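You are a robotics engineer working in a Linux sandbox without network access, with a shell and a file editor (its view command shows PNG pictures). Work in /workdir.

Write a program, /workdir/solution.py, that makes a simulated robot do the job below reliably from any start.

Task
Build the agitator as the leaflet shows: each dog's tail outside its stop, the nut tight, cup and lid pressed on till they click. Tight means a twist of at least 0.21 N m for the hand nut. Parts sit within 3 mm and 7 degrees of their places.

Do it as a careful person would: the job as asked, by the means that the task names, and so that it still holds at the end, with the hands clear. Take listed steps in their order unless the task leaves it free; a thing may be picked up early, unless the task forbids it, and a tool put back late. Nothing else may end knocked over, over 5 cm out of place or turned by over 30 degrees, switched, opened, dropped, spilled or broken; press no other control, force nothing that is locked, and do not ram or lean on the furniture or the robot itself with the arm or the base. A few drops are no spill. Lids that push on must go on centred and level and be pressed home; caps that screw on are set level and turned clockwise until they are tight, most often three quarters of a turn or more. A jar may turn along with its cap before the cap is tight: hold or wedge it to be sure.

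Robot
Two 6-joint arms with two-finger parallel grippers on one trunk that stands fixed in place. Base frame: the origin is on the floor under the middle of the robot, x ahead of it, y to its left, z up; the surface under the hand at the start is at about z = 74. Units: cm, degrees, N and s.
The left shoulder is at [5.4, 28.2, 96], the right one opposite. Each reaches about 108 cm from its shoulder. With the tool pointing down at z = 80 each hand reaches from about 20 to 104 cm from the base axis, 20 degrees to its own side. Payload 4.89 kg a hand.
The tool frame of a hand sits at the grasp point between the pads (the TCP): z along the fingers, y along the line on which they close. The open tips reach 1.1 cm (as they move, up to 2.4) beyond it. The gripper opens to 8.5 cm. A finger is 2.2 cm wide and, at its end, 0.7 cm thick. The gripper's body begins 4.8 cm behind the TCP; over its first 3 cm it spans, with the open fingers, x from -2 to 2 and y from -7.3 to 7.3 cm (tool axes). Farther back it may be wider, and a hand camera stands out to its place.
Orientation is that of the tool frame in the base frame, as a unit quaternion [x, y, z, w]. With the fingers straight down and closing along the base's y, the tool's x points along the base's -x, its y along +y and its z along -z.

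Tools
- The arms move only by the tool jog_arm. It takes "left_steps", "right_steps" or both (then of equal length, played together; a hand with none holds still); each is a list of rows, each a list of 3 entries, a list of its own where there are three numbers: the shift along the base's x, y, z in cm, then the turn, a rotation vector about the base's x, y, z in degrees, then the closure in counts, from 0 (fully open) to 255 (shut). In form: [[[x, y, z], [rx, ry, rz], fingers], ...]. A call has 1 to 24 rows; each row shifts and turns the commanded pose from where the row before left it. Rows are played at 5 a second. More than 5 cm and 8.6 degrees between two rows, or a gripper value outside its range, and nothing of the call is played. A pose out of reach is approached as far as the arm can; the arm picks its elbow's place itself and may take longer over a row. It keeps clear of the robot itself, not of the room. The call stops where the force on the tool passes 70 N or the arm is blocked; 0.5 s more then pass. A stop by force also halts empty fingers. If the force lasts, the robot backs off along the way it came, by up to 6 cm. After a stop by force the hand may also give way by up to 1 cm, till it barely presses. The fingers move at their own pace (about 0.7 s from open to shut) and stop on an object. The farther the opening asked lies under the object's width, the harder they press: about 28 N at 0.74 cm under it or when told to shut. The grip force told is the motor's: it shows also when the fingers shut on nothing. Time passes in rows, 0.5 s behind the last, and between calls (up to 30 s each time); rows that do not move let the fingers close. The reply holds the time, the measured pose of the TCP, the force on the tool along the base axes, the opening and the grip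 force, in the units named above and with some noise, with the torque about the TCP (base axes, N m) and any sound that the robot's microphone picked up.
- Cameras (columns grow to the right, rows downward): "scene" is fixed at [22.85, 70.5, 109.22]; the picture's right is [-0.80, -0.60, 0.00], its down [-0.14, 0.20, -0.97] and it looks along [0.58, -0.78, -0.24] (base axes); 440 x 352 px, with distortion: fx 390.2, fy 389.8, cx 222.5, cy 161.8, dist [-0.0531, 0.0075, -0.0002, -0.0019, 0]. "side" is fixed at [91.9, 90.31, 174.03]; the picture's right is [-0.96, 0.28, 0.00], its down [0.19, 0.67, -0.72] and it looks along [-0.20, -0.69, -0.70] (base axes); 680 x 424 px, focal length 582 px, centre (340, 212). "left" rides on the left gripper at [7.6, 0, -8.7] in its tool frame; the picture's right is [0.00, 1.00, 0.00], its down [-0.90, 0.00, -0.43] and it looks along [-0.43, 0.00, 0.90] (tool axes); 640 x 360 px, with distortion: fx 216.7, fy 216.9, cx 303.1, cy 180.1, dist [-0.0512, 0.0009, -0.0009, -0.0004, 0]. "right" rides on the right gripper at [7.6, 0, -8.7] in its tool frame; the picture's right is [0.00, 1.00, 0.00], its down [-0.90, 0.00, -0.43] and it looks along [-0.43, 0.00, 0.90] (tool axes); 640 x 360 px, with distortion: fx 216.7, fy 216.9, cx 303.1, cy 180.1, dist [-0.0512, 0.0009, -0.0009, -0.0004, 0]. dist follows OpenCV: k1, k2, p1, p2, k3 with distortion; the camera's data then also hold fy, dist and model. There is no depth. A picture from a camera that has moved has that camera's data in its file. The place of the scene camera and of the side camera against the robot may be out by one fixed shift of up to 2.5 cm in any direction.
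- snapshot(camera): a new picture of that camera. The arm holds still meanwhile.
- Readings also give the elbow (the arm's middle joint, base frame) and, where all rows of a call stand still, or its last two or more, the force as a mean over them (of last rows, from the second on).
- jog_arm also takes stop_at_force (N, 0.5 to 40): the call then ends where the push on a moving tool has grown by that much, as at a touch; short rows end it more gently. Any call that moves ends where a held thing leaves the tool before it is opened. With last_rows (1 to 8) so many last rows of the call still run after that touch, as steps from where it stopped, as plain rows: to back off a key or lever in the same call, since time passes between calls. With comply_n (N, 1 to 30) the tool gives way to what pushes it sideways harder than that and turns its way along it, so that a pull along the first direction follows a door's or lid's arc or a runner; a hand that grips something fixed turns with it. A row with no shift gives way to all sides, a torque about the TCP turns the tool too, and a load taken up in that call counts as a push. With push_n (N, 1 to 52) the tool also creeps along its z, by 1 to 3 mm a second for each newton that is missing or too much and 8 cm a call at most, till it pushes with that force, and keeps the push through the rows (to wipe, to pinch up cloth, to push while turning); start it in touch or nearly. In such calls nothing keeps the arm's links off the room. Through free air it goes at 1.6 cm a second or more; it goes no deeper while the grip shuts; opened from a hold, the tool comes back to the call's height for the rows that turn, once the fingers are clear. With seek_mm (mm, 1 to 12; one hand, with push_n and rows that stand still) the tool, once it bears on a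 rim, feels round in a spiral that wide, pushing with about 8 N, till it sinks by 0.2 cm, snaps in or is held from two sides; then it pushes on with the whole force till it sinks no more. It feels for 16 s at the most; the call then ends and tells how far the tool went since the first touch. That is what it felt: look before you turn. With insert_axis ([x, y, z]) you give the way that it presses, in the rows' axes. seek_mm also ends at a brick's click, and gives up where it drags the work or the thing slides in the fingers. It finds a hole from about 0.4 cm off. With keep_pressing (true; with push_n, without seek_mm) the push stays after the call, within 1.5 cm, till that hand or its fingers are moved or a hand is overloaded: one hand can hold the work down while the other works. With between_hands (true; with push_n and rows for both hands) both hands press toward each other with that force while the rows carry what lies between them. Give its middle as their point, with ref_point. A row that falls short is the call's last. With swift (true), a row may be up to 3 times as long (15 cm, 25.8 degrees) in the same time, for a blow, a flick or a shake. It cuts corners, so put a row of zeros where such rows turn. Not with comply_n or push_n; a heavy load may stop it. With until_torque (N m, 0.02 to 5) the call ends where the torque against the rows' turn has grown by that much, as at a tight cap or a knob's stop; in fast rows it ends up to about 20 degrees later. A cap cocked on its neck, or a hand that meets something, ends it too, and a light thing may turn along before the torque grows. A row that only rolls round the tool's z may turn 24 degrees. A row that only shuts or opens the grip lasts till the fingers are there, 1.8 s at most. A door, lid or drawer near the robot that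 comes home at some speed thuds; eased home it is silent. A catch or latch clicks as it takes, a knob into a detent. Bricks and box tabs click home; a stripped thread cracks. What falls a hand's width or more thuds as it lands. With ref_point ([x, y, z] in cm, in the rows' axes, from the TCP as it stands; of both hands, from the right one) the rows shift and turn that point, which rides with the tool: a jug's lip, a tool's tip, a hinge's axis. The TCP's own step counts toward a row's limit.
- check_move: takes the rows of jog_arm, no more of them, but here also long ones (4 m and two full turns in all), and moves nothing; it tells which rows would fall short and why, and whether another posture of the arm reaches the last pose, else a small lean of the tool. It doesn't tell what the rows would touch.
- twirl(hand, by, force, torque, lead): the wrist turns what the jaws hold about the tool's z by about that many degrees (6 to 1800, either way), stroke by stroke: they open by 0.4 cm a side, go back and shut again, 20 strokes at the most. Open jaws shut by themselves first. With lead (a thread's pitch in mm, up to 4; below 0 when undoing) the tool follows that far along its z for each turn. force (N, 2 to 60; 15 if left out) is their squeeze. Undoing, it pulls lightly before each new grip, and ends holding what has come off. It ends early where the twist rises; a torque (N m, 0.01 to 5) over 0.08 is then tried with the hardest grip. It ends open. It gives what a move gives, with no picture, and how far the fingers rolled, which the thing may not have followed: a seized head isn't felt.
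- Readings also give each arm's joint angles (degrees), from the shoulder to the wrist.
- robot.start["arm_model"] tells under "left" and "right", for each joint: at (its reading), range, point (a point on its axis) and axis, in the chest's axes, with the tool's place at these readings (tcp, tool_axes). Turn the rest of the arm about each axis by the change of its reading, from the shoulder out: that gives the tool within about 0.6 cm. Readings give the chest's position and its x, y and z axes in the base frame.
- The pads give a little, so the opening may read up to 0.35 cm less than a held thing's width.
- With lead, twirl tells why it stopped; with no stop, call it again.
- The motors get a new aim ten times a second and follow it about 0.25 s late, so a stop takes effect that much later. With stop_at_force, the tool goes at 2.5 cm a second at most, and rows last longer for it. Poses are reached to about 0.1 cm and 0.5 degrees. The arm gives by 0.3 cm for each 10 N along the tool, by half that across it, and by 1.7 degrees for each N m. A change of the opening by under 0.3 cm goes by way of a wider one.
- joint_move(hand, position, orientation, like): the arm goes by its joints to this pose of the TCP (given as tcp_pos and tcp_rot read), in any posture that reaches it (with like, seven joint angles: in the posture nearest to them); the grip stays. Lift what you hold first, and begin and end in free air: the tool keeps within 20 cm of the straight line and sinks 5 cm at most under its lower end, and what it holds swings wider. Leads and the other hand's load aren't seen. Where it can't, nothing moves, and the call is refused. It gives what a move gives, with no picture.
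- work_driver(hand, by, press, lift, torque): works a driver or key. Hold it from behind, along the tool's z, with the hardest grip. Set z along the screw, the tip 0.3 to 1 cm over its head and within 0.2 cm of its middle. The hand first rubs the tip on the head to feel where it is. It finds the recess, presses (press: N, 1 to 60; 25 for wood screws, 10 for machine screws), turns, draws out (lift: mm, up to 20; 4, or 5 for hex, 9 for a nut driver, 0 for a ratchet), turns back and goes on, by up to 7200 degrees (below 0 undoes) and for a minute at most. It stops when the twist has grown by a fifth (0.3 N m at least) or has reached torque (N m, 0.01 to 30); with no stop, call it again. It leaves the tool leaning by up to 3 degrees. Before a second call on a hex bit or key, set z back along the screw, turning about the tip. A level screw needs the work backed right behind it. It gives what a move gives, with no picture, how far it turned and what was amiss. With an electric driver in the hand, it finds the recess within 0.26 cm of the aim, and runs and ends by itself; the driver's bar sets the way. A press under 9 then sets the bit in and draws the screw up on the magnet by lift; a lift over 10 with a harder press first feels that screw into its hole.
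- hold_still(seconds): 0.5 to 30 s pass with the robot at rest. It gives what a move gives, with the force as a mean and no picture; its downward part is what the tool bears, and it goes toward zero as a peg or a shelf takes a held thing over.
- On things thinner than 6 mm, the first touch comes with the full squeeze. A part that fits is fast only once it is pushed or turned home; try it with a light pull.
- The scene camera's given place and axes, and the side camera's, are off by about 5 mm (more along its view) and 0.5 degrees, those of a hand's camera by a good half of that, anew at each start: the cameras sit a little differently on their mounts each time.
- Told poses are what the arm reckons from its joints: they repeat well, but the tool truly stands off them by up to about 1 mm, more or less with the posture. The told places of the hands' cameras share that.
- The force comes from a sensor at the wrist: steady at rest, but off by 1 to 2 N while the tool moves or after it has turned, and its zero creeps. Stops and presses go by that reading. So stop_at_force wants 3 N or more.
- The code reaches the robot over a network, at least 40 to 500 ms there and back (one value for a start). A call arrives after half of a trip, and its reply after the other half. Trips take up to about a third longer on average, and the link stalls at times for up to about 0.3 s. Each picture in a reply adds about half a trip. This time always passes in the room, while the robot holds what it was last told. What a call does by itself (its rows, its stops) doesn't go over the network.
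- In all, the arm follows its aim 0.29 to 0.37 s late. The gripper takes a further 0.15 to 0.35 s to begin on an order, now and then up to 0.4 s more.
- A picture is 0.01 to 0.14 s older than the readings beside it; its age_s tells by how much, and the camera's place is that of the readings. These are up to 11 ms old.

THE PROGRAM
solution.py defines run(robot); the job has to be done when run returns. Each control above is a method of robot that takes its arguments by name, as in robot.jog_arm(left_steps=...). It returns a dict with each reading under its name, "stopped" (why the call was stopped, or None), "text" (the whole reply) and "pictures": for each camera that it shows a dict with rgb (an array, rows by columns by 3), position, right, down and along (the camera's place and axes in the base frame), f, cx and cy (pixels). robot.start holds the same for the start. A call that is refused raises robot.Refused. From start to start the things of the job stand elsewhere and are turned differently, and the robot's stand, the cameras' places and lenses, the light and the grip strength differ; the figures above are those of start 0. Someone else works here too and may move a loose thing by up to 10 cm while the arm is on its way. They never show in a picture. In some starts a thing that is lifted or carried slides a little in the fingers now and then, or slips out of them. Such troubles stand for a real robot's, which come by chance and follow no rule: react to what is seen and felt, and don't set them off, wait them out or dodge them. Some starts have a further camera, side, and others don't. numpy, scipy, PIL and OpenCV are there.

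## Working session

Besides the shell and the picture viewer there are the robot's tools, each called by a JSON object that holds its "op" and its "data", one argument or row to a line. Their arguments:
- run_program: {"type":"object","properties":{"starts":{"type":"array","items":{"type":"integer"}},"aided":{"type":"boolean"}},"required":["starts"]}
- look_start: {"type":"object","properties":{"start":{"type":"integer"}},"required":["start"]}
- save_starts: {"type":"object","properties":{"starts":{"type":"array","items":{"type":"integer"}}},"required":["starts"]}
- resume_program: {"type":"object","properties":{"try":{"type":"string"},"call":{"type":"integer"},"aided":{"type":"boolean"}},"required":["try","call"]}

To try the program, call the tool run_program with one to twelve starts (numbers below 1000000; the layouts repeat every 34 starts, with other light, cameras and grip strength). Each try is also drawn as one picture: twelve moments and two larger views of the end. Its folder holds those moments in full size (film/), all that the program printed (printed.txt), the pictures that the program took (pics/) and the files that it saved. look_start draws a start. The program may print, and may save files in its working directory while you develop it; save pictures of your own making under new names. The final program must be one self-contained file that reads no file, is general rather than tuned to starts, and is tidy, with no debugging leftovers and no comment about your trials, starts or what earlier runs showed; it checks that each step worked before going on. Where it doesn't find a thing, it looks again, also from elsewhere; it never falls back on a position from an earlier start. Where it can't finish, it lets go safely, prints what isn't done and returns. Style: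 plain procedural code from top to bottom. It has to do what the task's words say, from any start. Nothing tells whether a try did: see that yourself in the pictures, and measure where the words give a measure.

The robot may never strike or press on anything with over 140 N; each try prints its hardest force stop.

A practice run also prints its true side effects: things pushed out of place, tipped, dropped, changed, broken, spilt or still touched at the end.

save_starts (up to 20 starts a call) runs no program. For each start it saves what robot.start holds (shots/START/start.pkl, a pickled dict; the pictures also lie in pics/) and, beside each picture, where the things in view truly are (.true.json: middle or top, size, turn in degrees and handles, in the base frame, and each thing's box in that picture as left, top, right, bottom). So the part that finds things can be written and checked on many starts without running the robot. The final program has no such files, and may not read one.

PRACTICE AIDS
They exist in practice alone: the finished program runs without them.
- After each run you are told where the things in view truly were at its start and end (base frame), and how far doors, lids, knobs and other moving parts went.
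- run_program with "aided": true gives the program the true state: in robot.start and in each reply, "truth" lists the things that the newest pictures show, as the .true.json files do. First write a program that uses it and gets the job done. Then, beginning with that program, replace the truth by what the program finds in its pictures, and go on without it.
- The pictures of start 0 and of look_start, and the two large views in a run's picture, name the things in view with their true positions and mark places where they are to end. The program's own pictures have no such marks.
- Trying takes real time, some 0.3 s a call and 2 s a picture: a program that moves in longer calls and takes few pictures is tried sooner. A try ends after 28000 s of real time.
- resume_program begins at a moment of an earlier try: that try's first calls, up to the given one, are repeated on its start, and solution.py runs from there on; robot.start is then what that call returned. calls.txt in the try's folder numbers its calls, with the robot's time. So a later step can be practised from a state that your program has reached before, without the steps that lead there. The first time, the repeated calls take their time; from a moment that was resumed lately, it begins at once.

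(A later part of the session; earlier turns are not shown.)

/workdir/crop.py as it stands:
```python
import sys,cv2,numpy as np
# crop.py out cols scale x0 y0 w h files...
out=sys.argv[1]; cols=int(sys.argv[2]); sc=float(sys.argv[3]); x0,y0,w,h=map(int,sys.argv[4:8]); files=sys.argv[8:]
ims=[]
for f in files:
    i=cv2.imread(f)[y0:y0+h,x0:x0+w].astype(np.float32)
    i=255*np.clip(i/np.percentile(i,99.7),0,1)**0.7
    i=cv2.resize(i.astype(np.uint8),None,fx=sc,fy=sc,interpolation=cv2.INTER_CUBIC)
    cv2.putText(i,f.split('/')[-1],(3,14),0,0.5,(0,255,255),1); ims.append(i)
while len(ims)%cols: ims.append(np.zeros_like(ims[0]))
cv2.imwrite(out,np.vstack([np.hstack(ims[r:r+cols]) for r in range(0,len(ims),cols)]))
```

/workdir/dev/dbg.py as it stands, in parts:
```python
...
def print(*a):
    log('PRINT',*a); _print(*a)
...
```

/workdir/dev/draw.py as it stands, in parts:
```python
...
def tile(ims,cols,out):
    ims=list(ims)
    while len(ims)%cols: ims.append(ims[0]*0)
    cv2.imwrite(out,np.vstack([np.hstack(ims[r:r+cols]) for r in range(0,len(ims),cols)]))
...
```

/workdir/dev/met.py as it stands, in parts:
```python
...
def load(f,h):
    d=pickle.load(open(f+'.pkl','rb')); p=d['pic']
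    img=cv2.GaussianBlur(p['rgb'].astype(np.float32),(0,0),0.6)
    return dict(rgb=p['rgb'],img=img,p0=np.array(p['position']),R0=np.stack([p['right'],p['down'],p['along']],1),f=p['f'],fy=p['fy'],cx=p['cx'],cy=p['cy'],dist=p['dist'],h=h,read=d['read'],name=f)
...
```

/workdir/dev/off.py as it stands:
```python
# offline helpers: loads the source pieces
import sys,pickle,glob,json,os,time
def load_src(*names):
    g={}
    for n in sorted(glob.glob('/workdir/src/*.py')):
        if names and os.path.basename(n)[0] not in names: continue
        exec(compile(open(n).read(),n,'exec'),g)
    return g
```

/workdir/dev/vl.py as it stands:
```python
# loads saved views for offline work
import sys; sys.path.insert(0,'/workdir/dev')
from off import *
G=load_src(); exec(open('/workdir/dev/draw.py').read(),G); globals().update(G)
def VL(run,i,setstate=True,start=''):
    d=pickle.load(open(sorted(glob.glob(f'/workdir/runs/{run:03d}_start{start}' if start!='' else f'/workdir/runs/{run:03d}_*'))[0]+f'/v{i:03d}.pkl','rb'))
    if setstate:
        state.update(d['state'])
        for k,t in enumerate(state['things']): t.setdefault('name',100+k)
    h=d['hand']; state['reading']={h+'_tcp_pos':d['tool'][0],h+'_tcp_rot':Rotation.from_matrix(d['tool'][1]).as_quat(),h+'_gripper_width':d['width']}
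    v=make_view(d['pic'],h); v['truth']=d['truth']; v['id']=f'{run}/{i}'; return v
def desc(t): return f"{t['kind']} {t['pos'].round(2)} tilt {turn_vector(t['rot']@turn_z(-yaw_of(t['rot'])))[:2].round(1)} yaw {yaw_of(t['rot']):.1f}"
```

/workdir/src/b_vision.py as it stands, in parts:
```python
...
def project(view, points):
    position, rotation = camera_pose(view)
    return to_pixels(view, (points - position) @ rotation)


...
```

```bash
cd /workdir && for s in 1 5 8 14 18 19 24 32; do echo "== $s"; cat runs/019_start$s/printed.txt | cut -c1-1500; done
```

```text
== 1
cam: the cam slipped out of the fingers
dog: the dog slipped out of the fingers
The agitator is built.
| 0:ring S0@4 t-0.22 l20/6 x1 -0.06 m0.58 | 57:auger l25/8 x1 -0.02 m0.66 | 77:cam r20/8 S1@89 r20/7 x1 -0.02 m0.39 | 136:dog r20p/24 S1@146 r20p/23 x1 -0.14 m0.21 | 195:dog r25/42 x1 -0.18 m0.35 | 220:dog r20/33R l20p/24 x4 -0.12 m0.27 | 271:dog r20p/26 x5 +0.57 m0.55 | 313:disc l20/6 x1 +0.06 m0.40 | 335:nut l15/6 x1 +0.11 m0.37 t+0.06 grip 39.8 strokes 27 0.40,0.40,0.40 | 499:cup r20/7 x1 -0.01 m0.59 | 523:lid r25/9 x1 -0.00 m0.55 t+0.32 | end 552 1067s ['thud', 'snap', 'snap']
== 5
dog: the dog does not show in its seat
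dog: the dog does not go on
dog: the dog does not go on
dog: the dog does not go on
dog: the dog does not go on
dog: the dog does not go on
dog: the dog does not go on
dog: the dog does not go on
dog: the dog does not go on
Not done: dog, dog, disc, nut, cup, lid
| 0:ring S0@4 t-0.02 r30/12 x1 -0.08 m0.55 | 55:auger r35/17 x1 +0.06 m0.56 | 78:cam r5/3 x1 -0.06 m0.43 | 98:dog r5p/19 x1 -0.18 m0.30 | 120:dog r5p/19 x2 -0.13 m0.16 S1@147 r5p/18 S2@253 m0.27 | 279:dog r5p/18 S1@365 r5p/18 S2@462 r5p/18 S3@571 r5p/18 S4@678 r5p/18 S5@786 r5p/18 S6@905 r5p/18 | end 1012 1581s []
== 8
The agitator is built.
| 0:ring S0@4 t-0.09 l30/13 x1 +0.09 m0.54 | 57:auger l30/17 x1 +0.03 m0.72 | 80:cam r15/5 x1 -0.01 m0.34 | 101:dog r15p/21 x1 -0.14 m0.32 | 125:dog r20p/23 x1 -0.21 m0.33 | 145:dog r20/34 x1 -0.07 m0.29 | 166:dog r15p/40 x1 -0.12 m0.29 | 187:disc r20/6 x1 +0.02 m0.46 | 207:nut l30/12 x1 +0.09 m0.26 t+0.04 grip 25.1 strokes 27 0.40,0.40,0.32 | 377:cup r20/6 x1 -0.07 m0.62 | 398:lid r20/6 x1 -0.07 m0.56 t+0.23 | end 427 825s ['thud', 'snap', 'snap']
== 14
cup: the cup slipped out of the fingers
cup: no cup is to be seen on the board
cup: no cup is to be seen on the board
cup: no cup is to be seen on the board
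cup: no cup is to be seen on the board
cup: no cup is to be seen on the board
cup: no cup is to be seen on the board
Not done: cup, lid
| 0:ring S0@4 t-0.12 l10/3 x1 +0.10 m0.56 | 57:auger l20/6 x1 +0.40 m0.59 | 78:cam r10/4 x1 -0.02 m0.47 | 98:dog r5p/18 x1 -0.18 m0.47 | 118:dog r5p/21 x1 -0.16 m0.36 | 138:dog r10p/23 x1 -0.05 m0.37 | 161:dog r20p/26 x1 -0.09 m0.39 | 183:disc l10/3 x4 -0.00 m0.37 | 219:nut l20/6 x1 +0.08 m0.36 t+0.02 grip 40.1 strokes 27 0.40,0.40,0.40 | 372:cup r10/3 S1@382 m0.13 S2@409 m0.09 S3@436 m0.12 S4@463 m0.10 S5@490 m0.09 S6@517 m0.10 | end 545 1050s ['thud']
== 18
dog: the dog does not show in its seat
dog: the dog slipped out of the fingers
dog: the dog slipped out of the fingers
dog: the dog does not show in its seat
dog: the dog does not go on
dog: the dog does not go on
dog: the dog does not go on
dog: the dog slipped out of the fingers
dog: the dog is not where it was
dog: the dog is not where it was
dog: the dog is not where it was
Not done: dog, dog, disc, nut, cup, lid
| 0:ring S0@4 t-0.09 l20/6 x1 +0.15 m0.52 | 55:auger l25/8 x1 -0.07 m0.66 | 77:cam l20/8 x1 -0.08 m0.30 | 97:dog r30p/29 x9 +0.02 m0.25 S1@153 m0.24 m0.24 m0.47 m0.22 r30p/31 S2@190 m0.27 | 216:dog r20p/37 S1@227 r30/47 x3 +0.39 m0.42 S2@283 m0.29 | 309:dog r0/24R l15p/20 S1@399 l15p/20 S2@511 l15p/20 S3@611 l15p/20 S4@647 r30p/31 S5@676 l20p/22 S6@707 l20p/27 | end 737 1306s ['thud', 'thud', 'thud']
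== 19
The agitator is built.
| 0:ring S0@4 t-0.19 l15/6 x1 +0.05 m0.51 | 55:auger l30/12 x1 +0.00 m0.68 | 77:cam l25/11 x1 -0.05 m0.46 | 97:dog r30p/31 x1 -0.07 m0.27 | 122:dog r30p/31 x4 -0.14 m0.37 | 157:dog r0/27R l20p/23 x6 -0.16 m0.46 | 212:dog r25p/57 x2 -0.05 m0.51 | 239:disc l20/6 x1 +0.01 m0.44 | 261:nut l15/5 x3 -0.02 m0.40 t+0.08 grip 32.6 strokes 27 0.40,0.40,0.40 | 435:cup r30/12 x1 -0.05 m0.58 | 455:lid r30/13 x1 +0.05 m0.55 t+0.30 | end 486 983s ['snap', 'snap']
== 24
The agitator is built.
| 0:ring S0@4 t-0.07 r20/6 x1 +0.00 m0.55 | 54:auger l35/24 x1 +0.00 m0.53 | 76:cam r20/8 x1 -0.04 m0.29 | 98:dog r15p/22 x1 -0.12 m0.28 | 121:dog r20p/27 x1 -0.13 m0.51 | 142:dog r-20p/30 x1 -0.17 m0.63 | 161:dog r20p/39 x1 -0.02 m0.38 | 184:disc l35/18 x1 +0.05 m0.48 | 206:nut l30/18 x1 +0.13 m0.33 t+0.07 grip 23.8 strokes 27 0.40,0.40,0.40 | 372:cup r20/6 x1 -0.03 m0.66 | 391:lid r25/9 x1 +0.23 m0.60 t+0.24 | end 421 766s ['snap', 'snap']
== 32
auger: the auger slipped out of the fingers
cam: the fingers met something over the cam
cam: the fingers met something over the cam
cam: the fingers met something over the cam
cam: the fingers met something over the cam
cam: the fingers met something over the cam
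cam: the fingers met something over the cam
cam: the fingers met something over the cam
Not done: cam, dog, dog, dog, dog, disc, nut, cup, lid
| 0:ring S0@4 t+0.10 l0/1 x1 -0.02 m0.57 | 55:auger l-20/6 S1@65 l-20/6 x2 +0.10 m0.61 | 116:cam l0/0 S1@123 l0/0 S2@153 l0/0 S3@184 l0/0 S4@214 l0/0 S5@244 l0/0 S6@275 l0/0 | end 306 625s ['thud']
```

```bash
cd /workdir; for s in 1 5 8 14 18 19 24; do echo "== $s"; grep -B1 "SEATED .* dog" runs/019_start$s/log.txt | grep -v "^--" | cut -c1-210 | head -12; done
```

```text
== 1
[195  392.9] fit 073 dog built by [-0.07, 0.1, -0.03] [0.0, 0.0, -0.5] at [82.11, 0.33, 94.39] [0.0, 0.0] -111.0 agree [0.73, 64.0]  err [-0.04, -0.04, 0.09] 0.0 tilt 0
[195  392.9] SEATED True dog merit 0.21  err [0.03, -0.14, 0.11] 0.5 tilt 0
[220  433.8] fit 080 dog built by [-0.11, 0.05, -0.03] [0.0, 0.0, -1.8] at [84.51, 2.93, 94.38] [0.0, 0.0] 157.8 agree [0.68, 74.0]  err [0.04, 0.09, 0.08] -0.2 tilt 0
[220  433.8] SEATED True dog merit 0.35  err [0.15, 0.03, 0.1] 1.6 tilt 0
[271  528.1] fit 091 dog built by [-0.03, 0.08, -0.01] [0.0, 0.0, -1.0] at [87.17, 0.46, 94.24] [0.0, 0.0] 68.4 agree [0.5, 67.0]  err [-0.06, -0.07, -0.06] 1.4 tilt 0
[271  528.1] SEATED True dog merit 0.27  err [-0.03, -0.14, -0.05] 2.4 tilt 0
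[313  593.5] fit 099 dog built by [-0.03, 0.0, -0.05] [0.0, 0.0, 2.9] at [84.83, -2.35, 94.32] [0.0, 0.0] -17.6 agree [0.91, 53.0]  err [0.12, -0.15, 0.02] -1.6 tilt 0
[313  593.5] SEATED True dog merit 0.55  err [0.15, -0.15, 0.08] -4.5 tilt 0
== 5
[120  207.7] fit 043 dog built by [0.02, -0.06, -0.02] [0.0, 0.0, -1.0] at [82.53, -17.99, 94.41] [0.0, 0.0] -23.8 agree [0.51, 66.0]  err [-0.0, 0.04, 0.11] -0.8 tilt 0
[120  207.7] SEATED True dog merit 0.3  err [-0.03, 0.1, 0.13] 0.3 tilt 0
[146  246.9] fit 050 dog built by [0.1, -0.03, 0.01] [0.0, 0.0, -0.1] at [82.37, -12.83, 94.43] [0.0, 0.0] 161.7 agree [0.34, 67.0]  err [-0.0, 0.03, 0.13] 3.7 tilt 0
[146  246.9] SEATED False dog merit 0.16  err [-0.11, 0.07, 0.12] 3.8 tilt 0
[279  459.4] fit 083 dog built by [-0.1, 0.0, -0.1] [0.0, 0.0, -1.1] at [85.07, -15.54, 94.27] [0.0, 0.0] 63.8 agree [0.0, 0.0]  err [2.44, 2.4, -0.03] 85.8 tilt 0
[279  459.4] SEATED True dog merit 0.27  err [2.54, 2.39, 0.08] 86.8 tilt 0
== 8
[125  229.8] fit 043 dog built by [-0.0, 0.04, -0.01] [0.0, 0.0, -0.9] at [84.02, -7.2, 94.27] [0.0, 0.0] -111.4 agree [0.5, 66.0]  err [-0.02, 0.12, -0.03] -1.4 tilt 0
[125  229.8] SEATED True dog merit 0.32  err [-0.02, 0.08, -0.02] -0.5 tilt 0
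[145  262.3] fit 050 dog built by [-0.02, -0.06, -0.05] [0.0, 0.0, -0.8] at [86.63, -9.78, 94.25] [0.0, 0.0] -21.1 agree [0.84, 53.0]  err [-0.09, 0.08, -0.05] -1.1 tilt 0
[145  262.3] SEATED True dog merit 0.33  err [-0.06, 0.14, -0.01] -0.2 tilt 0
[166  298.6] fit 057 dog built by [-0.09, -0.0, -0.0] [0.0, 0.0, 2.1] at [86.39, -4.6, 94.26] [0.0, 0.0] 161.4 agree [0.55, 74.0]  err [0.0, 0.22, -0.04] -0.6 tilt 0
[166  298.6] SEATED True dog merit 0.29  err [0.09, 0.23, -0.04] -2.7 tilt 0
[187  333.8] fit 064 dog built by [-0.01, 0.03, 0.0] [0.0, 0.0, 1.6] at [89.22, -6.99, 94.26] [0.0, 0.0] 72.6 agree [0.43, 67.0]  err [0.07, 0.19, -0.04] 3.6 tilt 0
[187  333.8] SEATED True dog merit 0.29  err [0.08, 0.16, -0.04] 1.9 tilt 0
== 14
[118  209.1] fit 043 dog built by [-0.01, 0.03, 0.03] [0.0, 0.0, -2.1] at [76.98, -1.59, 94.41] [0.0, 0.0] -115.2 agree [0.67, 66.0]  err [0.0, 0.04, 0.11] -1.2 tilt 0
[118  209.1] SEATED True dog merit 0.47  err [0.01, 0.02, 0.08] 0.9 tilt 0
[138  240.7] fit 050 dog built by [-0.01, -0.08, -0.0] [0.0, 0.0, -1.6] at [79.48, -4.34, 94.42] [0.0, 0.0] -26.3 agree [0.65, 65.0]  err [0.04, -0.12, 0.12] -2.3 tilt 0
[138  240.7] SEATED True dog merit 0.36  err [0.05, -0.04, 0.13] -0.7 tilt 0
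[161  274.7] fit 057 dog built by [-0.02, -0.01, 0.02] [0.0, 0.0, 0.6] at [79.66, 0.89, 94.42] [0.0, 0.0] 154.9 agree [0.48, 67.0]  err [-0.0, -0.0, 0.12] 1.9 tilt 0
[161  274.7] SEATED True dog merit 0.37  err [0.02, 0.01, 0.1] 1.3 tilt 0
[183  307.5] fit 064 dog built by [-0.03, 0.01, -0.01] [0.0, 0.0, 0.3] at [82.14, -1.74, 94.39] [0.0, 0.0] 65.2 agree [0.59, 67.0]  err [0.04, 0.02, 0.09] 1.2 tilt 0
[183  307.5] SEATED True dog merit 0.39  err [0.07, 0.01, 0.11] 0.8 tilt 0
== 18
[152  254.3] fit 045 dog built by [0.03, 0.13, -0.05] [0.0, 0.0, 10.0] at [84.57, 3.14, 94.38] [0.0, 0.0] -103.1 agree [0.86, 53.0]  err [0.02, 0.05, 0.08] -2.1 tilt 0
[152  254.3] SEATED False dog merit 0.25  err [-0.0, -0.08, 0.13] -12.1 tilt 0
[179  303.4] fit 057 dog built by [0.12, 0.19, -0.01] [0.0, 0.0, -0.0] at [89.78, 3.08, 94.43] [0.0, 0.0] 67.0 agree [0.0, 0.0]  err [5.24, -0.01, 0.13] 168.0 tilt 0
[179  303.4] SEATED False dog merit 0.24  err [5.12, -0.2, 0.13] 168.0 tilt 0
[179  303.4] fit 057 dog built by [0.13, -0.03, 0.02] [0.0, 0.0, -1.0] at [87.2, 5.46, 94.46] [0.0, 0.0] 156.0 agree [0.0, 0.0]  err [2.66, 2.37, 0.16] -103.0 tilt 0
[179  303.4] SEATED False dog merit 0.24  err [2.52, 2.4, 0.13] -102.0 tilt 0
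[179  303.4] fit 057 dog built by [0.04, 0.12, -0.12] [0.0, 0.0, 10.9] at [84.5, 3.01, 94.31] [0.0, 0.0] -102.1 agree [0.0, 0.0]  err [-0.04, -0.08, 0.01] -1.1 tilt 0
[179  303.4] SEATED False dog merit 0.47  err [-0.08, -0.2, 0.13] -12.0 tilt 0
[179  303.4] fit 057 dog built by [0.15, 0.25, -0.07] [0.0, 0.0, 0.6] at [87.21, 0.54, 94.37] [0.0, 0.0] -22.4 agree [0.0, 0.0]  err [2.66, -2.55, 0.07] 78.6 tilt 0
[179  303.4] SEATED False dog merit 0.22  err [2.52, -2.8, 0.13] 78.0 tilt 0
[216  378.6] fit 072 dog built by [-0.05, 0.06, 0.05] [0.0, 0.0, 2.6] at [89.66, 2.99, 94.48] [0.0, 0.0] 69.7 agree [0.0, 0.0]  err [5.11, -0.1, 0.18] 170.7 tilt 0
[216  378.6] SEATED True dog merit 0.27  err [5.16, -0.16, 0.13] 168.1 tilt 0
== 19
[122  244.8] fit 043 dog built by [-0.07, -0.03, -0.05] [0.0, 0.0, -0.7] at [86.57, 2.33, 94.29] [0.0, 0.0] -21.6 agree [0.93, 53.0]  err [-0.05, -0.03, -0.01] 0.4 tilt 0
[122  244.8] SEATED True dog merit 0.27  err [0.02, -0.0, 0.04] 1.1 tilt 0
[157  303.7] fit 051 dog built by [0.01, 0.08, -0.04] [0.0, 0.0, -0.2] at [83.96, 5.04, 94.33] [0.0, 0.0] -111.9 agree [0.9, 65.0]  err [-0.09, -0.04, 0.03] -0.9 tilt 0
[157  303.7] SEATED True dog merit 0.37  err [-0.09, -0.12, 0.07] -0.6 tilt 0
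[212  414.2] fit 062 dog built by [-0.03, 0.0, -0.01] [0.0, 0.0, 0.8] at [89.2, 5.35, 94.19] [0.0, 0.0] 69.9 agree [0.63, 67.0]  err [0.06, 0.22, -0.11] 1.9 tilt 0
[212  414.2] SEATED True dog merit 0.46  err [0.09, 0.22, -0.1] 1.1 tilt 0
[239  467.7] fit 069 dog built by [0.03, -0.03, -0.01] [0.0, 0.0, -1.2] at [86.3, 7.52, 94.33] [0.0, 0.0] 161.6 agree [0.77, 67.0]  err [-0.07, -0.03, 0.03] 2.6 tilt 0
[239  467.7] SEATED True dog merit 0.51  err [-0.1, 0.01, 0.04] 3.8 tilt 0
== 24
[121  215.4] fit 043 dog built by [-0.07, 0.04, -0.01] [0.0, 0.0, -0.5] at [85.64, -9.33, 94.34] [0.0, 0.0] -112.2 agree [0.55, 65.0]  err [-0.01, -0.0, 0.04] -1.2 tilt 0
[121  215.4] SEATED True dog merit 0.28  err [0.06, -0.05, 0.05] -0.7 tilt 0
[142  247.3] fit 050 dog built by [0.01, -0.02, -0.03] [0.0, 0.0, 0.6] at [88.33, -12.0, 94.34] [0.0, 0.0] -21.0 agree [0.71, 66.0]  err [0.0, -0.14, 0.04] -1.0 tilt 0
[142  247.3] SEATED True dog merit 0.51  err [-0.01, -0.11, 0.07] -1.6 tilt 0
[161  278.8] fit 057 dog built by [0.01, 0.0, -0.01] [0.0, 0.0, -0.7] at [88.3, -6.7, 94.37] [0.0, 0.0] 157.3 agree [0.84, 66.0]  err [0.12, -0.04, 0.07] -0.7 tilt 0
[161  278.8] SEATED True dog merit 0.63  err [0.11, -0.05, 0.08] 0.0 tilt 0
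[184  316.9] fit 064 dog built by [-0.01, -0.03, 0.0] [0.0, 0.0, 1.0] at [90.9, -9.27, 94.32] [0.0, 0.0] 68.7 agree [0.52, 67.0]  err [0.07, -0.0, 0.02] 1.7 tilt 0
[184  316.9] SEATED True dog merit 0.38  err [0.09, 0.02, 0.02] 0.7 tilt 0
```

```bash
cd /workdir && grep "fit .* \(cam\|base\|dog\) " runs/019_start5/log.txt | sed -n 8,50p | cut -c1-190; python crop.py /tmp/a.png 4 1 400 120 480 480 runs/019_start5/o040.jpg runs/019_start5/o041.jpg runs/019_start5/o042.jpg runs/019_start5/o043.jpg runs/019_start5/o047.jpg runs/019_start5/o048.jpg runs/019_start5/o049.jpg runs/019_start5/o050.jpg
```

```text
[ 73  134.8] fit 028 base table by [-0.03, -0.0, 0.0] [0.0, 0.0, -0.4] at [82.59, -15.34, 74.83] [0.0, 0.0] -0.8 agree [0.69, 198.0]  err [-0.01, 0.06, -0.07] -0.8 tilt 0
[ 78  145.4] fit 029 base table by [-0.05, -0.03, 0.07] [0.0, 0.0, 0.2] at [82.54, -15.37, 74.9] [0.0, 0.0] -0.5 agree [0.65, 165.0]  err [-0.06, 0.03, -0.0] -0.5 tilt 0
[ 80  148.8] fit 030 cam table by [0.03, 0.04, -0.0] [0.0, 0.0, -0.5] at [77.86, -35.84, 74.83] [0.0, 0.0] 10.7 agree [0.48, 264.0]  err [0.06, 0.06, -0.07] -0.3 tilt 0
[ 82  150.1] fit 031 cam table by [-0.01, -0.01, 0.02] [0.0, 0.0, -0.3] at [77.85, -35.86, 74.85] [0.0, 0.0] 10.4 agree [0.44, 230.0]  err [0.05, 0.04, -0.05] -0.6 tilt 0
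[ 86  155.8] fit 032 cam hand by [-0.04, 0.12, 0.01] [0.4, -0.2, 0.4] at [77.83, -35.69, 75.8] [0.4, -0.4] 11.0 agree [0.39, 176.0]  err [0.03, 0.11, -0.0] 1.0 tilt 0
[ 88  159.6] fit 033 base table by [0.0, 0.07, 0.07] [0.0, 0.0, 0.9] at [82.54, -15.3, 74.89] [0.0, 0.0] 0.4 agree [0.69, 219.0]  err [-0.06, 0.1, -0.01] 0.4 tilt 0
[ 88  159.6] fit 033 cam hand by [-0.03, 0.16, -0.02] [0.3, -0.1, 0.5] at [82.56, -15.37, 100.15] [-0.6, 0.1] -0.1 agree [0.5, 178.0]  err [0.06, 0.13, 0.05] 0.9 tilt 1
[ 91  163.6] fit 034 base table by [0.04, 0.01, 0.08] [0.0, 0.0, 0.2] at [82.58, -15.3, 74.91] [0.0, 0.0] 0.5 agree [0.68, 216.0]  err [-0.02, 0.1, 0.01] 0.5 tilt 0
[ 91  163.6] fit 034 cam hand by [-0.01, 0.12, 0.01] [0.2, -0.2, 0.3] at [82.58, -15.38, 95.67] [-0.1, -0.2] 0.3 agree [0.39, 164.0]  err [0.08, 0.12, -0.03] 0.3 tilt 0
[ 94  168.1] fit 035 base table by [0.02, -0.0, 0.05] [0.0, 0.0, 0.1] at [82.6, -15.3, 74.88] [0.0, 0.0] 0.6 agree [0.7, 241.0]  err [0.0, 0.1, -0.02] 0.6 tilt 0
[ 98  174.0] fit 036 base table by [-0.02, -0.02, 0.11] [0.0, 0.0, -0.1] at [82.58, -15.32, 74.94] [0.0, 0.0] 0.5 agree [0.66, 288.0]  err [-0.02, 0.08, 0.04] 0.5 tilt 0
[ 98  174.0] fit 036 cam built by [-0.06, 0.03, 0.01] [0.0, 0.0, -0.3] at [82.53, -15.29, 94.01] [0.0, 0.0] 0.1 agree [0.55, 217.0]  err [0.03, 0.11, 0.11] 0.1 tilt 0
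[100  178.9] fit 037 dog table by [0.07, 0.0, -0.0] [0.0, 0.0, -2.3] at [73.5, -47.8, 74.83] [0.0, 0.0] -122.0 agree [0.78, 66.0]  err [0.03, 0.06, -0.07] 1.0 tilt 0
[102  180.1] fit 038 dog table by [0.01, 0.0, 0.04] [0.0, 0.0, -0.8] at [73.51, -47.8, 74.87] [0.0, 0.0] -122.8 agree [0.75, 66.0]  err [0.04, 0.07, -0.03] 0.2 tilt 0
[107  186.9] fit 039 dog hand by [0.05, 0.08, -0.0] [-0.1, 0.1, 0.5] at [73.56, -47.69, 75.83] [-0.1, 0.1] -122.7 agree [0.69, 36.0]  err [-0.01, 0.08, -0.07] 0.3 tilt 0
[109  192.0] fit 040 base table by [-0.06, -0.06, 0.12] [0.0, 0.0, -0.4] at [82.52, -15.38, 74.95] [0.0, 0.0] 0.1 agree [0.65, 429.0]  err [-0.08, 0.02, 0.05] 0.1 tilt 0
[109  192.0] fit 040 cam built by [-0.05, 0.01, -0.0] [0.0, 0.0, 0.0] at [82.48, -15.37, 93.99] [0.0, 0.0] 0.1 agree [0.54, 194.0]  err [-0.02, 0.03, 0.09] 0.1 tilt 0
[109  192.0] fit 040 dog hand by [-0.08, 0.1, 0.0] [0.2, -0.1, 0.1] at [82.66, -17.75, 100.22] [0.2, 0.1] -22.5 agree [0.63, 34.0]  err [-0.07, 0.09, -0.08] -0.5 tilt 0
[112  196.1] fit 041 base table by [0.03, -0.0, 0.13] [0.0, 0.0, 0.1] at [82.55, -15.38, 74.96] [0.0, 0.0] 0.2 agree [0.7, 313.0]  err [-0.05, 0.02, 0.06] 0.2 tilt 0
[112  196.1] fit 041 cam built by [-0.01, 0.01, 0.0] [0.0, 0.0, 0.2] at [82.49, -15.36, 94.01] [0.0, 0.0] 0.4 agree [0.55, 95.0]  err [-0.01, 0.04, 0.11] 0.4 tilt 0
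[112  196.1] fit 041 dog hand by [-0.05, 0.08, 0.0] [-0.2, -0.0, 0.4] at [82.51, -18.06, 96.13] [-0.2, 0.1] -22.2 agree [0.63, 35.0]  err [-0.02, 0.08, -0.07] -0.2 tilt 0
[116  201.3] fit 042 base table by [0.0, 0.03, 0.12] [0.0, 0.0, -0.3] at [82.55, -15.35, 74.95] [0.0, 0.0] -0.0 agree [0.71, 299.0]  err [-0.05, 0.05, 0.05] -0.0 tilt 0
[120  207.7] fit 043 base table by [-0.0, 0.0, 0.15] [0.0, 0.0, 0.1] at [82.55, -15.35, 74.98] [0.0, 0.0] 0.1 agree [0.66, 436.0]  err [-0.05, 0.05, 0.08] 0.1 tilt 0
[120  207.7] fit 043 dog built by [0.02, -0.06, -0.02] [0.0, 0.0, -1.0] at [82.53, -17.99, 94.41] [0.0, 0.0] -23.8 agree [0.51, 66.0]  err [-0.0, 0.04, 0.11] -0.8 tilt 0
[122  212.3] fit 044 dog table by [0.05, 0.04, 0.0] [0.0, 0.0, 0.0] at [64.05, -41.87, 74.83] [0.0, 0.0] 102.0 agree [0.75, 67.0]  err [0.07, 0.1, -0.07] 1.0 tilt 0
[124  213.6] fit 045 dog table by [0.0, 0.02, 0.03] [0.0, 0.0, 1.2] at [64.05, -41.86, 74.86] [0.0, 0.0] 103.2 agree [0.78, 67.0]  err [0.07, 0.11, -0.04] 2.2 tilt 0
[129  220.4] fit 046 dog hand by [0.02, 0.05, 0.0] [0.1, 0.1, -0.1] at [64.08, -41.8, 75.81] [0.1, 0.1] 102.9 agree [0.69, 41.0]  err [0.11, 0.07, 0.01] 1.9 tilt 1
[131  224.8] fit 047 base table by [0.02, -0.03, 0.08] [0.0, 0.0, 0.2] at [82.56, -15.38, 74.91] [0.0, 0.0] 0.2 agree [0.52, 633.0]  err [-0.04, 0.02, 0.01] 0.2 tilt 0
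[131  224.8] fit 047 cam built by [0.0, -0.03, 0.0] [0.0, 0.0, 0.0] at [82.51, -15.38, 93.97] [0.0, 0.0] 0.4 agree [0.35, 241.0]  err [0.01, 0.02, 0.07] 0.4 tilt 0
[131  224.8] fit 047 dog hand by [0.07, 0.04, -0.0] [0.4, -0.1, -0.2] at [82.5, -12.69, 100.23] [0.4, 0.3] 157.2 agree [0.59, 39.0]  err [0.03, 0.2, 0.03] 2.2 tilt 1
[134  229.0] fit 048 base table by [0.0, 0.04, 0.06] [0.0, 0.0, -0.0] at [82.56, -15.34, 74.89] [0.0, 0.0] 0.2 agree [0.51, 561.0]  err [-0.04, 0.06, -0.01] 0.2 tilt 0
[134  229.0] fit 048 cam built by [-0.0, -0.0, -0.0] [0.0, 0.0, 1.6] at [82.5, -15.35, 93.94] [0.0, 0.0] 2.0 agree [0.3, 224.0]  err [0.0, 0.05, 0.04] 2.0 tilt 0
[134  229.0] fit 048 dog hand by [0.04, 0.04, 0.0] [0.1, 0.0, -0.3] at [82.49, -12.82, 96.09] [-0.0, -0.0] 157.0 agree [0.4, 40.0]  err [0.02, 0.17, -0.01] 2.0 tilt 0
[142  240.5] fit 049 base table by [0.01, -0.01, 0.08] [0.0, 0.0, 1.6] at [82.57, -15.35, 74.91] [0.0, 0.0] 1.8 agree [0.45, 535.0]  err [-0.03, 0.05, 0.01] 1.8 tilt 0
[146  246.9] fit 050 base table by [-0.03, -0.02, 0.14] [0.0, 0.0, 1.2] at [82.54, -15.38, 74.97] [0.0, 0.0] 3.0 agree [0.49, 601.0]  err [-0.06, 0.02, 0.07] 3.0 tilt 0
[146  246.9] fit 050 dog built by [0.1, -0.03, 0.01] [0.0, 0.0, -0.1] at [82.37, -12.83, 94.43] [0.0, 0.0] 161.7 agree [0.34, 67.0]  err [-0.0, 0.03, 0.13] 3.7 tilt 0
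[175  312.8] fit 063 dog table by [0.06, 0.04, -0.0] [0.0, 0.0, 0.0] at [67.59, -48.22, 74.83] [0.0, 0.0] 70.7 agree [0.78, 67.0]  err [0.14, 0.05, -0.07] 1.7 tilt 0
[177  314.1] fit 064 dog table by [0.02, 0.01, -0.03] [0.0, 0.0, -0.1] at [67.61, -48.21, 74.8] [0.0, 0.0] 70.6 agree [0.63, 67.0]  err [0.16, 0.06, -0.1] 1.6 tilt 0
[181  320.0] fit 065 dog hand by [-0.02, 0.05, -0.01] [0.1, 0.2, 0.2] at [67.6, -48.16, 75.83] [0.1, 0.2] 71.1 agree [0.56, 40.0]  err [0.14, 0.01, -0.07] 1.1 tilt 0
[183  324.7] fit 066 base table by [0.05, -0.08, 0.11] [0.0, 0.0, 1.8] at [82.59, -15.39, 74.94] [0.0, 0.0] 2.1 agree [0.49, 640.0]  err [-0.01, 0.01, 0.04] 2.1 tilt 0
[183  324.7] fit 066 cam built by [0.03, -0.03, 0.0] [0.0, 0.0, -0.4] at [82.56, -15.43, 93.99] [0.0, 0.0] 3.4 agree [0.36, 243.0]  err [-0.04, -0.03, 0.09] 0.4 tilt 0
[183  324.7] fit 066 dog hand by [0.09, 0.08, 0.01] [0.3, -0.1, -0.1] at [82.43, -12.6, 100.17] [0.7, -0.4] 158.7 agree [0.64, 37.0]  err [0.06, 0.16, -0.03] 0.7 tilt 1
[186  328.9] fit 067 base table by [-0.02, 0.02, 0.09] [0.0, 0.0, 1.0] at [82.57, -15.37, 74.92] [0.0, 0.0] 3.1 agree [0.49, 575.0]  err [-0.03, 0.03, 0.02] 3.1 tilt 0
```

View /tmp/a.png

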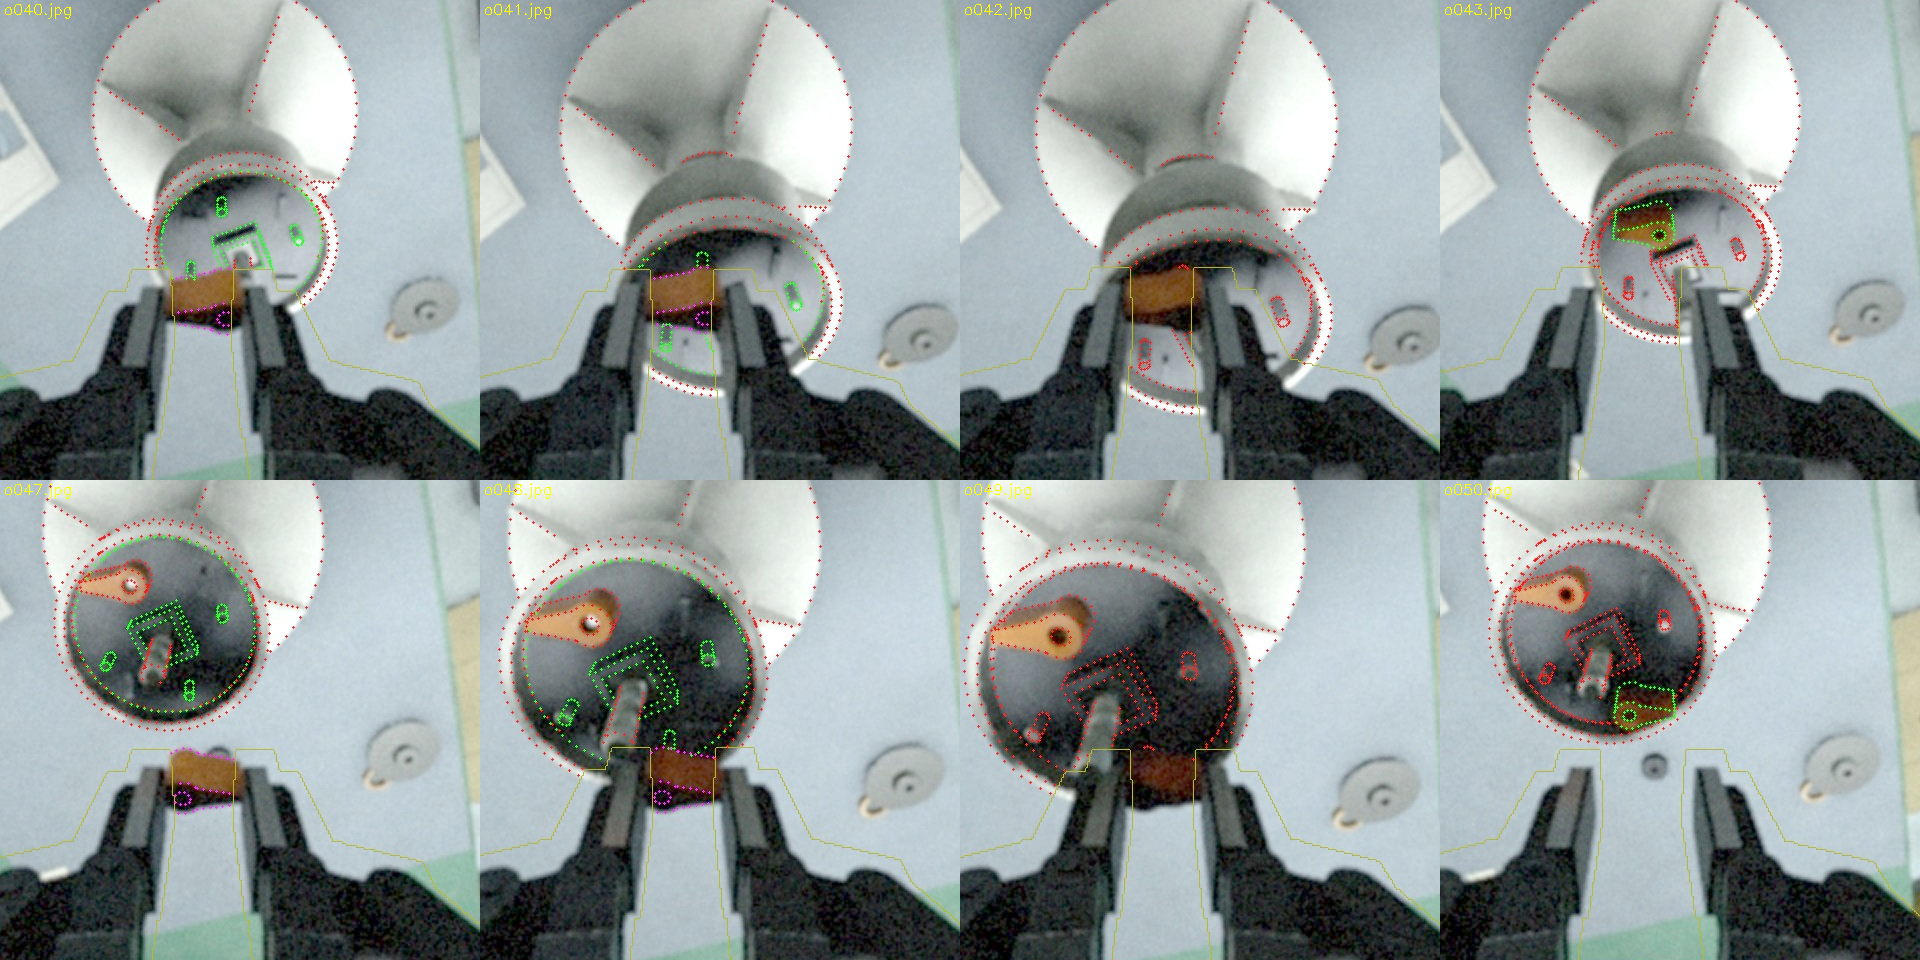

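```bash
cd /workdir && for s in 1 14 18 32; do echo "== $s"; grep -B1 "left the tool" runs/019_start$s/log.txt | grep -v "^--" | cut -c1-230; done; python - <<'E'
import pickle,glob
for s,rng in ((1,None),(18,None),(14,None)):
    last={}
    for f in sorted(glob.glob(f'runs/019_start{s}/v*.pkl')):
        d=pickle.load(open(f,'rb'))
        for t in d['truth'] or []:
            if t['tilt']>20 or t['foot_top_z'][0]<74.7:
                k=(t['name'],tuple(t['centre']))
                if k not in last and t['name']!='leaflet': last[k]=1; print(s,f[-8:],d['call'],{a:b for a,b in t.items() if a in('name','centre','yaw','tilt','foot_top_z','size')})
E
```

```text
== 1
[ 87  176.7] fit 032 cam hand by [0.03, 0.06, 0.0] [-0.3, 0.0, -1.3] at [72.01, -37.22, 75.72] [-0.3, 0.1] -36.4 agree [0.53, 190.0]  err [0.11, -0.02, 0.02] -1.4 tilt 0
[ 88  179.3]    jog_arm r 17 [12.65, 37.48, 24.38] [0.3, 0.0, 36.0] 255  -> [71.86, -37.24, 98.17] F [0.6, -0.7, -0.8] T [0.08, 0.02, 0.04] w 0.0 32.5 STOP stopped in row 8 (right hand): the held thing left the tool; the commanded
[144  288.2] fit 054 dog hand by [0.05, 0.05, -0.0] [0.2, -0.4, 0.1] at [80.1, -25.56, 75.8] [0.2, -0.4] -48.4 agree [0.84, 44.0]  err [0.13, -0.06, -0.1] 0.6 tilt 1
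[145  292.4]    jog_arm r 15 [1.49, 26.08, 24.45] [-0.0, 0.4, -63.8] 255  -> [81.33, -6.93, 104.04] F [-1.1, -0.4, -1.3] T [0.0, -0.23, -0.01] w 0.0 32.1 STOP stopped in row 15 (right hand): the held thing left the tool; the comma
== 14
[380  693.2] fit 084 cup hand by [0.19, 0.07, 0.08] [0.6, -0.2, -1.4] at [85.66, -22.15, 76.0] [0.6, -0.2] -1.3 agree [0.79, 159.0]  err [0.06, 0.05, 0.1] 0.7 tilt 1
[381  697.4]    jog_arm r 13 [-4.9, 20.71, 24.31] [-0.7, 0.2, 14.6] 255  -> [80.36, -6.02, 109.05] F [-0.5, 0.4, -0.2] T [-0.08, -0.06, -0.01] w 0.0 31.9 STOP stopped in row 13 (right hand): the held thing left the tool; the comma
== 18
[188  328.3] fit 060 dog hand by [0.17, 0.1, -0.01] [-0.0, -0.5, -0.2] at [77.88, -33.83, 75.83] [-0.0, -0.5] -152.7 agree [0.72, 46.0]  err [0.2, 0.03, 0.03] -1.7 tilt 0
[189  332.1]    jog_arm r 17 [6.79, 36.15, 24.46] [-0.1, 0.4, 39.5] 255  -> [80.9, -12.85, 104.13] F [-0.6, -0.5, -0.2] T [0.05, -0.07, 0.03] w 0.0 19.8 STOP stopped in row 15 (right hand): the held thing left the tool; the comman
[225  401.6] fit 075 dog hand by [0.2, -0.0, 0.01] [0.1, -0.4, 0.2] at [81.52, -14.61, 75.91] [-0.0, -0.3] -168.8 agree [0.79, 45.0]  err [0.15, 0.01, 0.01] -0.8 tilt 1
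[226  405.8]    jog_arm r 14 [3.27, 16.82, 24.37] [-0.1, 0.3, 56.2] 255  -> [83.97, 2.35, 104.15] F [0.0, -2.0, -0.5] T [0.26, -0.02, 0.08] w 0.0 21.9 STOP stopped in row 14 (right hand): the held thing left the tool; the commande
[645 1091.5] fit 175 dog hand by [0.01, -0.02, 0.0] [-0.1, -0.0, 0.4] at [73.76, -11.44, 75.82] [-0.1, -0.0] -121.6 agree [0.41, 42.0]  err [1.01, 0.58, -0.08] -136.6 tilt 180
[646 1094.7]    jog_arm l 12 [11.03, 14.6, 24.39] [0.1, 0.0, 7.4] 255  -> [77.73, -5.98, 104.13] F [-0.2, 0.4, 0.2] T [-0.07, -0.02, -0.02] w 0.0 21.8 STOP stopped in row 11 (left hand): the held thing left the tool; the commanded
== 32
[ 63  115.1] fit 025 auger hand by [0.05, -0.67, -0.04] [-1.4, -2.0, -2.9] at [43.21, 85.14, 75.86] [-1.3, -2.0] -2.7 agree [0.75, 169.0]  err [0.11, -0.26, 0.06] -15.7 tilt 1
[ 64  117.6]    jog_arm l 13 [10.53, -21.51, 24.41] [1.7, 1.7, -25.2] 255  -> [39.49, 87.9, 106.71] F [1.3, -0.5, -0.9] T [0.06, 0.17, -0.07] w 0.0 25.1 STOP stopped in row 8 (left hand): the held thing left the tool; the commande
1 v003.pkl 6 {'name': 'agitator kit board', 'centre': [92.7, 0.5, 74.9], 'size': [90.0, 54.0, 1.7], 'yaw': -89.0, 'tilt': 0, 'foot_top_z': [74.0, 75.7]}
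18 v003.pkl 6 {'name': 'agitator kit board', 'centre': [95.2, 2.9, 74.9], 'size': [90.0, 54.0, 1.7], 'yaw': -90.0, 'tilt': 0, 'foot_top_z': [74.0, 75.7]}
18 v022.pkl 55 {'name': 'agitator kit board', 'centre': [95.1, 2.9, 74.9], 'size': [90.0, 54.0, 1.7], 'yaw': -90.0, 'tilt': 0, 'foot_top_z': [74.0, 75.7]}
18 v061.pkl 193 {'name': 'drive dog', 'centre': [84.5, -26.3, 75.5], 'size': [1.4, 2.4, 1.8], 'yaw': -92.0, 'tilt': 90, 'foot_top_z': [74.6, 76.4]}
18 v076.pkl 230 {'name': 'drive dog', 'centre': [81.0, -14.6, 75.8], 'size': [1.4, 2.4, 1.8], 'yaw': 159.0, 'tilt': 180, 'foot_top_z': [74.9, 76.7]}
18 v109.pkl 317 {'name': 'drive dog', 'centre': [81.1, -14.6, 76.8], 'size': [1.4, 2.4, 1.8], 'yaw': 160.0, 'tilt': 180, 'foot_top_z': [75.8, 77.7]}
18 v110.pkl 324 {'name': 'drive dog', 'centre': [73.2, -11.9, 75.8], 'size': [1.4, 2.4, 1.8], 'yaw': -52.0, 'tilt': 180, 'foot_top_z': [74.9, 76.7]}
18 v112.pkl 331 {'name': 'drive dog', 'centre': [73.2, -11.9, 76.7], 'size': [1.4, 2.4, 1.8], 'yaw': -52.0, 'tilt': 179, 'foot_top_z': [75.8, 77.6]}
18 v113.pkl 333 {'name': 'drive dog', 'centre': [84.3, 2.9, 101.2], 'size': [1.4, 2.4, 1.8], 'yaw': -46.0, 'tilt': 179, 'foot_top_z': [100.3, 102.1]}
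18 v114.pkl 336 {'name': 'drive dog', 'centre': [84.0, 2.8, 97.2], 'size': [1.4, 2.4, 1.8], 'yaw': -45.0, 'tilt': 179, 'foot_top_z': [96.3, 98.1]}
18 v115.pkl 353 {'name': 'drive dog', 'centre': [84.2, 2.7, 97.0], 'size': [1.4, 2.4, 1.8], 'yaw': -45.0, 'tilt': 179, 'foot_top_z': [96.0, 97.9]}
18 v116.pkl 363 {'name': 'drive dog', 'centre': [84.4, 2.6, 97.0], 'size': [1.4, 2.4, 1.8], 'yaw': -45.0, 'tilt': 179, 'foot_top_z': [96.0, 97.9]}
18 v117.pkl 377 {'name': 'drive dog', 'centre': [84.4, 2.7, 97.0], 'size': [1.4, 2.4, 1.8], 'yaw': -45.0, 'tilt': 180, 'foot_top_z': [96.1, 97.9]}
18 v118.pkl 388 {'name': 'drive dog', 'centre': [84.4, 2.9, 97.0], 'size': [1.4, 2.4, 1.8], 'yaw': -47.0, 'tilt': 179, 'foot_top_z': [96.0, 97.9]}
18 v119.pkl 401 {'name': 'drive dog', 'centre': [73.3, -11.9, 75.8], 'size': [1.4, 2.4, 1.8], 'yaw': -52.0, 'tilt': 180, 'foot_top_z': [74.9, 76.7]}
18 v133.pkl 434 {'name': 'drive dog', 'centre': [73.3, -11.9, 76.8], 'size': [1.4, 2.4, 1.8], 'yaw': -52.0, 'tilt': 180, 'foot_top_z': [75.9, 77.7]}
18 v134.pkl 436 {'name': 'drive dog', 'centre': [84.3, 2.9, 101.1], 'size': [1.4, 2.4, 1.8], 'yaw': -46.0, 'tilt': 180, 'foot_top_z': [100.2, 102.0]}
18 v135.pkl 439 {'name': 'drive dog', 'centre': [84.3, 2.7, 97.0], 'size': [1.4, 2.4, 1.8], 'yaw': -46.0, 'tilt': 180, 'foot_top_z': [96.1, 97.9]}
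18 v138.pkl 482 {'name': 'drive dog', 'centre': [84.6, 2.8, 97.0], 'size': [1.4, 2.4, 1.8], 'yaw': -46.0, 'tilt': 179, 'foot_top_z': [96.0, 97.9]}
18 v139.pkl 498 {'name': 'drive dog', 'centre': [84.4, 3.0, 97.0], 'size': [1.4, 2.4, 1.8], 'yaw': -47.0, 'tilt': 180, 'foot_top_z': [96.1, 97.9]}
18 v154.pkl 546 {'name': 'drive dog', 'centre': [73.3, -11.8, 76.8], 'size': [1.4, 2.4, 1.8], 'yaw': -53.0, 'tilt': 180, 'foot_top_z': [75.9, 77.7]}
18 v155.pkl 548 {'name': 'drive dog', 'centre': [84.3, 2.8, 101.2], 'size': [1.4, 2.4, 1.8], 'yaw': -48.0, 'tilt': 179, 'foot_top_z': [100.3, 102.1]}
18 v156.pkl 551 {'name': 'drive dog', 'centre': [84.1, 2.8, 97.2], 'size': [1.4, 2.4, 1.8], 'yaw': -46.0, 'tilt': 179, 'foot_top_z': [96.3, 98.1]}
18 v159.pkl 587 {'name': 'drive dog', 'centre': [84.4, 2.8, 97.0], 'size': [1.4, 2.4, 1.8], 'yaw': -48.0, 'tilt': 180, 'foot_top_z': [96.1, 97.9]}
18 v161.pkl 613 {'name': 'drive dog', 'centre': [73.3, -11.8, 75.8], 'size': [1.4, 2.4, 1.8], 'yaw': -52.0, 'tilt': 180, 'foot_top_z': [74.9, 76.7]}
18 v176.pkl 649 {'name': 'drive dog', 'centre': [73.6, -14.6, 75.5], 'size': [1.4, 2.4, 1.8], 'yaw': -166.0, 'tilt': 90, 'foot_top_z': [74.6, 76.4]}
14 v003.pkl 6 {'name': 'agitator kit board', 'centre': [87.6, -1.8, 74.9], 'size': [90.0, 54.0, 1.7], 'yaw': -91.0, 'tilt': 0, 'foot_top_z': [74.0, 75.7]}
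14 v085.pkl 385 {'name': 'softener cup', 'centre': [71.9, -58.5, 78.8], 'size': [9.5, 9.5, 8.5], 'yaw': 83.0, 'tilt': 90, 'foot_top_z': [72.5, 85.0]}
```

```bash
cd /workdir && cat > dev/t12.py <<'E'
from vl import *
ims=[]
for st,i in ((18,173),(18,174),(18,107),(18,108),(18,58),(18,59),(18,73),(18,74)):
    v=VL(19,i,start=st)
    tr=[t for t in v['truth'] if t['name']=='drive dog']
    t=min(tr,key=lambda t:np.linalg.norm(np.array(t['centre'])-v['tool'][0]))
    u=project(v,np.array([t['centre']]))[0].astype(int); print(i,t['tilt'],t['yaw'])
    im=v['lens']['rgb'][max(0,u[1]-30):u[1]+30,u[0]-30:u[0]+30,::-1].astype(np.float32)
    im=(255*np.clip(im/np.percentile(im,99),0,1)**.8).astype(np.uint8)
    im=cv2.resize(im,(420,420),interpolation=cv2.INTER_CUBIC); cv2.putText(im,f"{i} tilt {t['tilt']}",(3,14),0,0.5,(0,255,255),1); ims.append(im)
tile(ims,4,'/tmp/a.png')
E
cd dev && python t12.py; ls /workdir/*.png /workdir/start0 /workdir/dev/*.png 2>/dev/null
```

```text
173 180 -52.0
174 180 -52.0
107 180 159.0
108 180 159.0
58 0 141.0
59 0 141.0
73 0 124.0
74 0 124.0
/workdir/m.png
/workdir/m2.png

/workdir/start0:
pics
```

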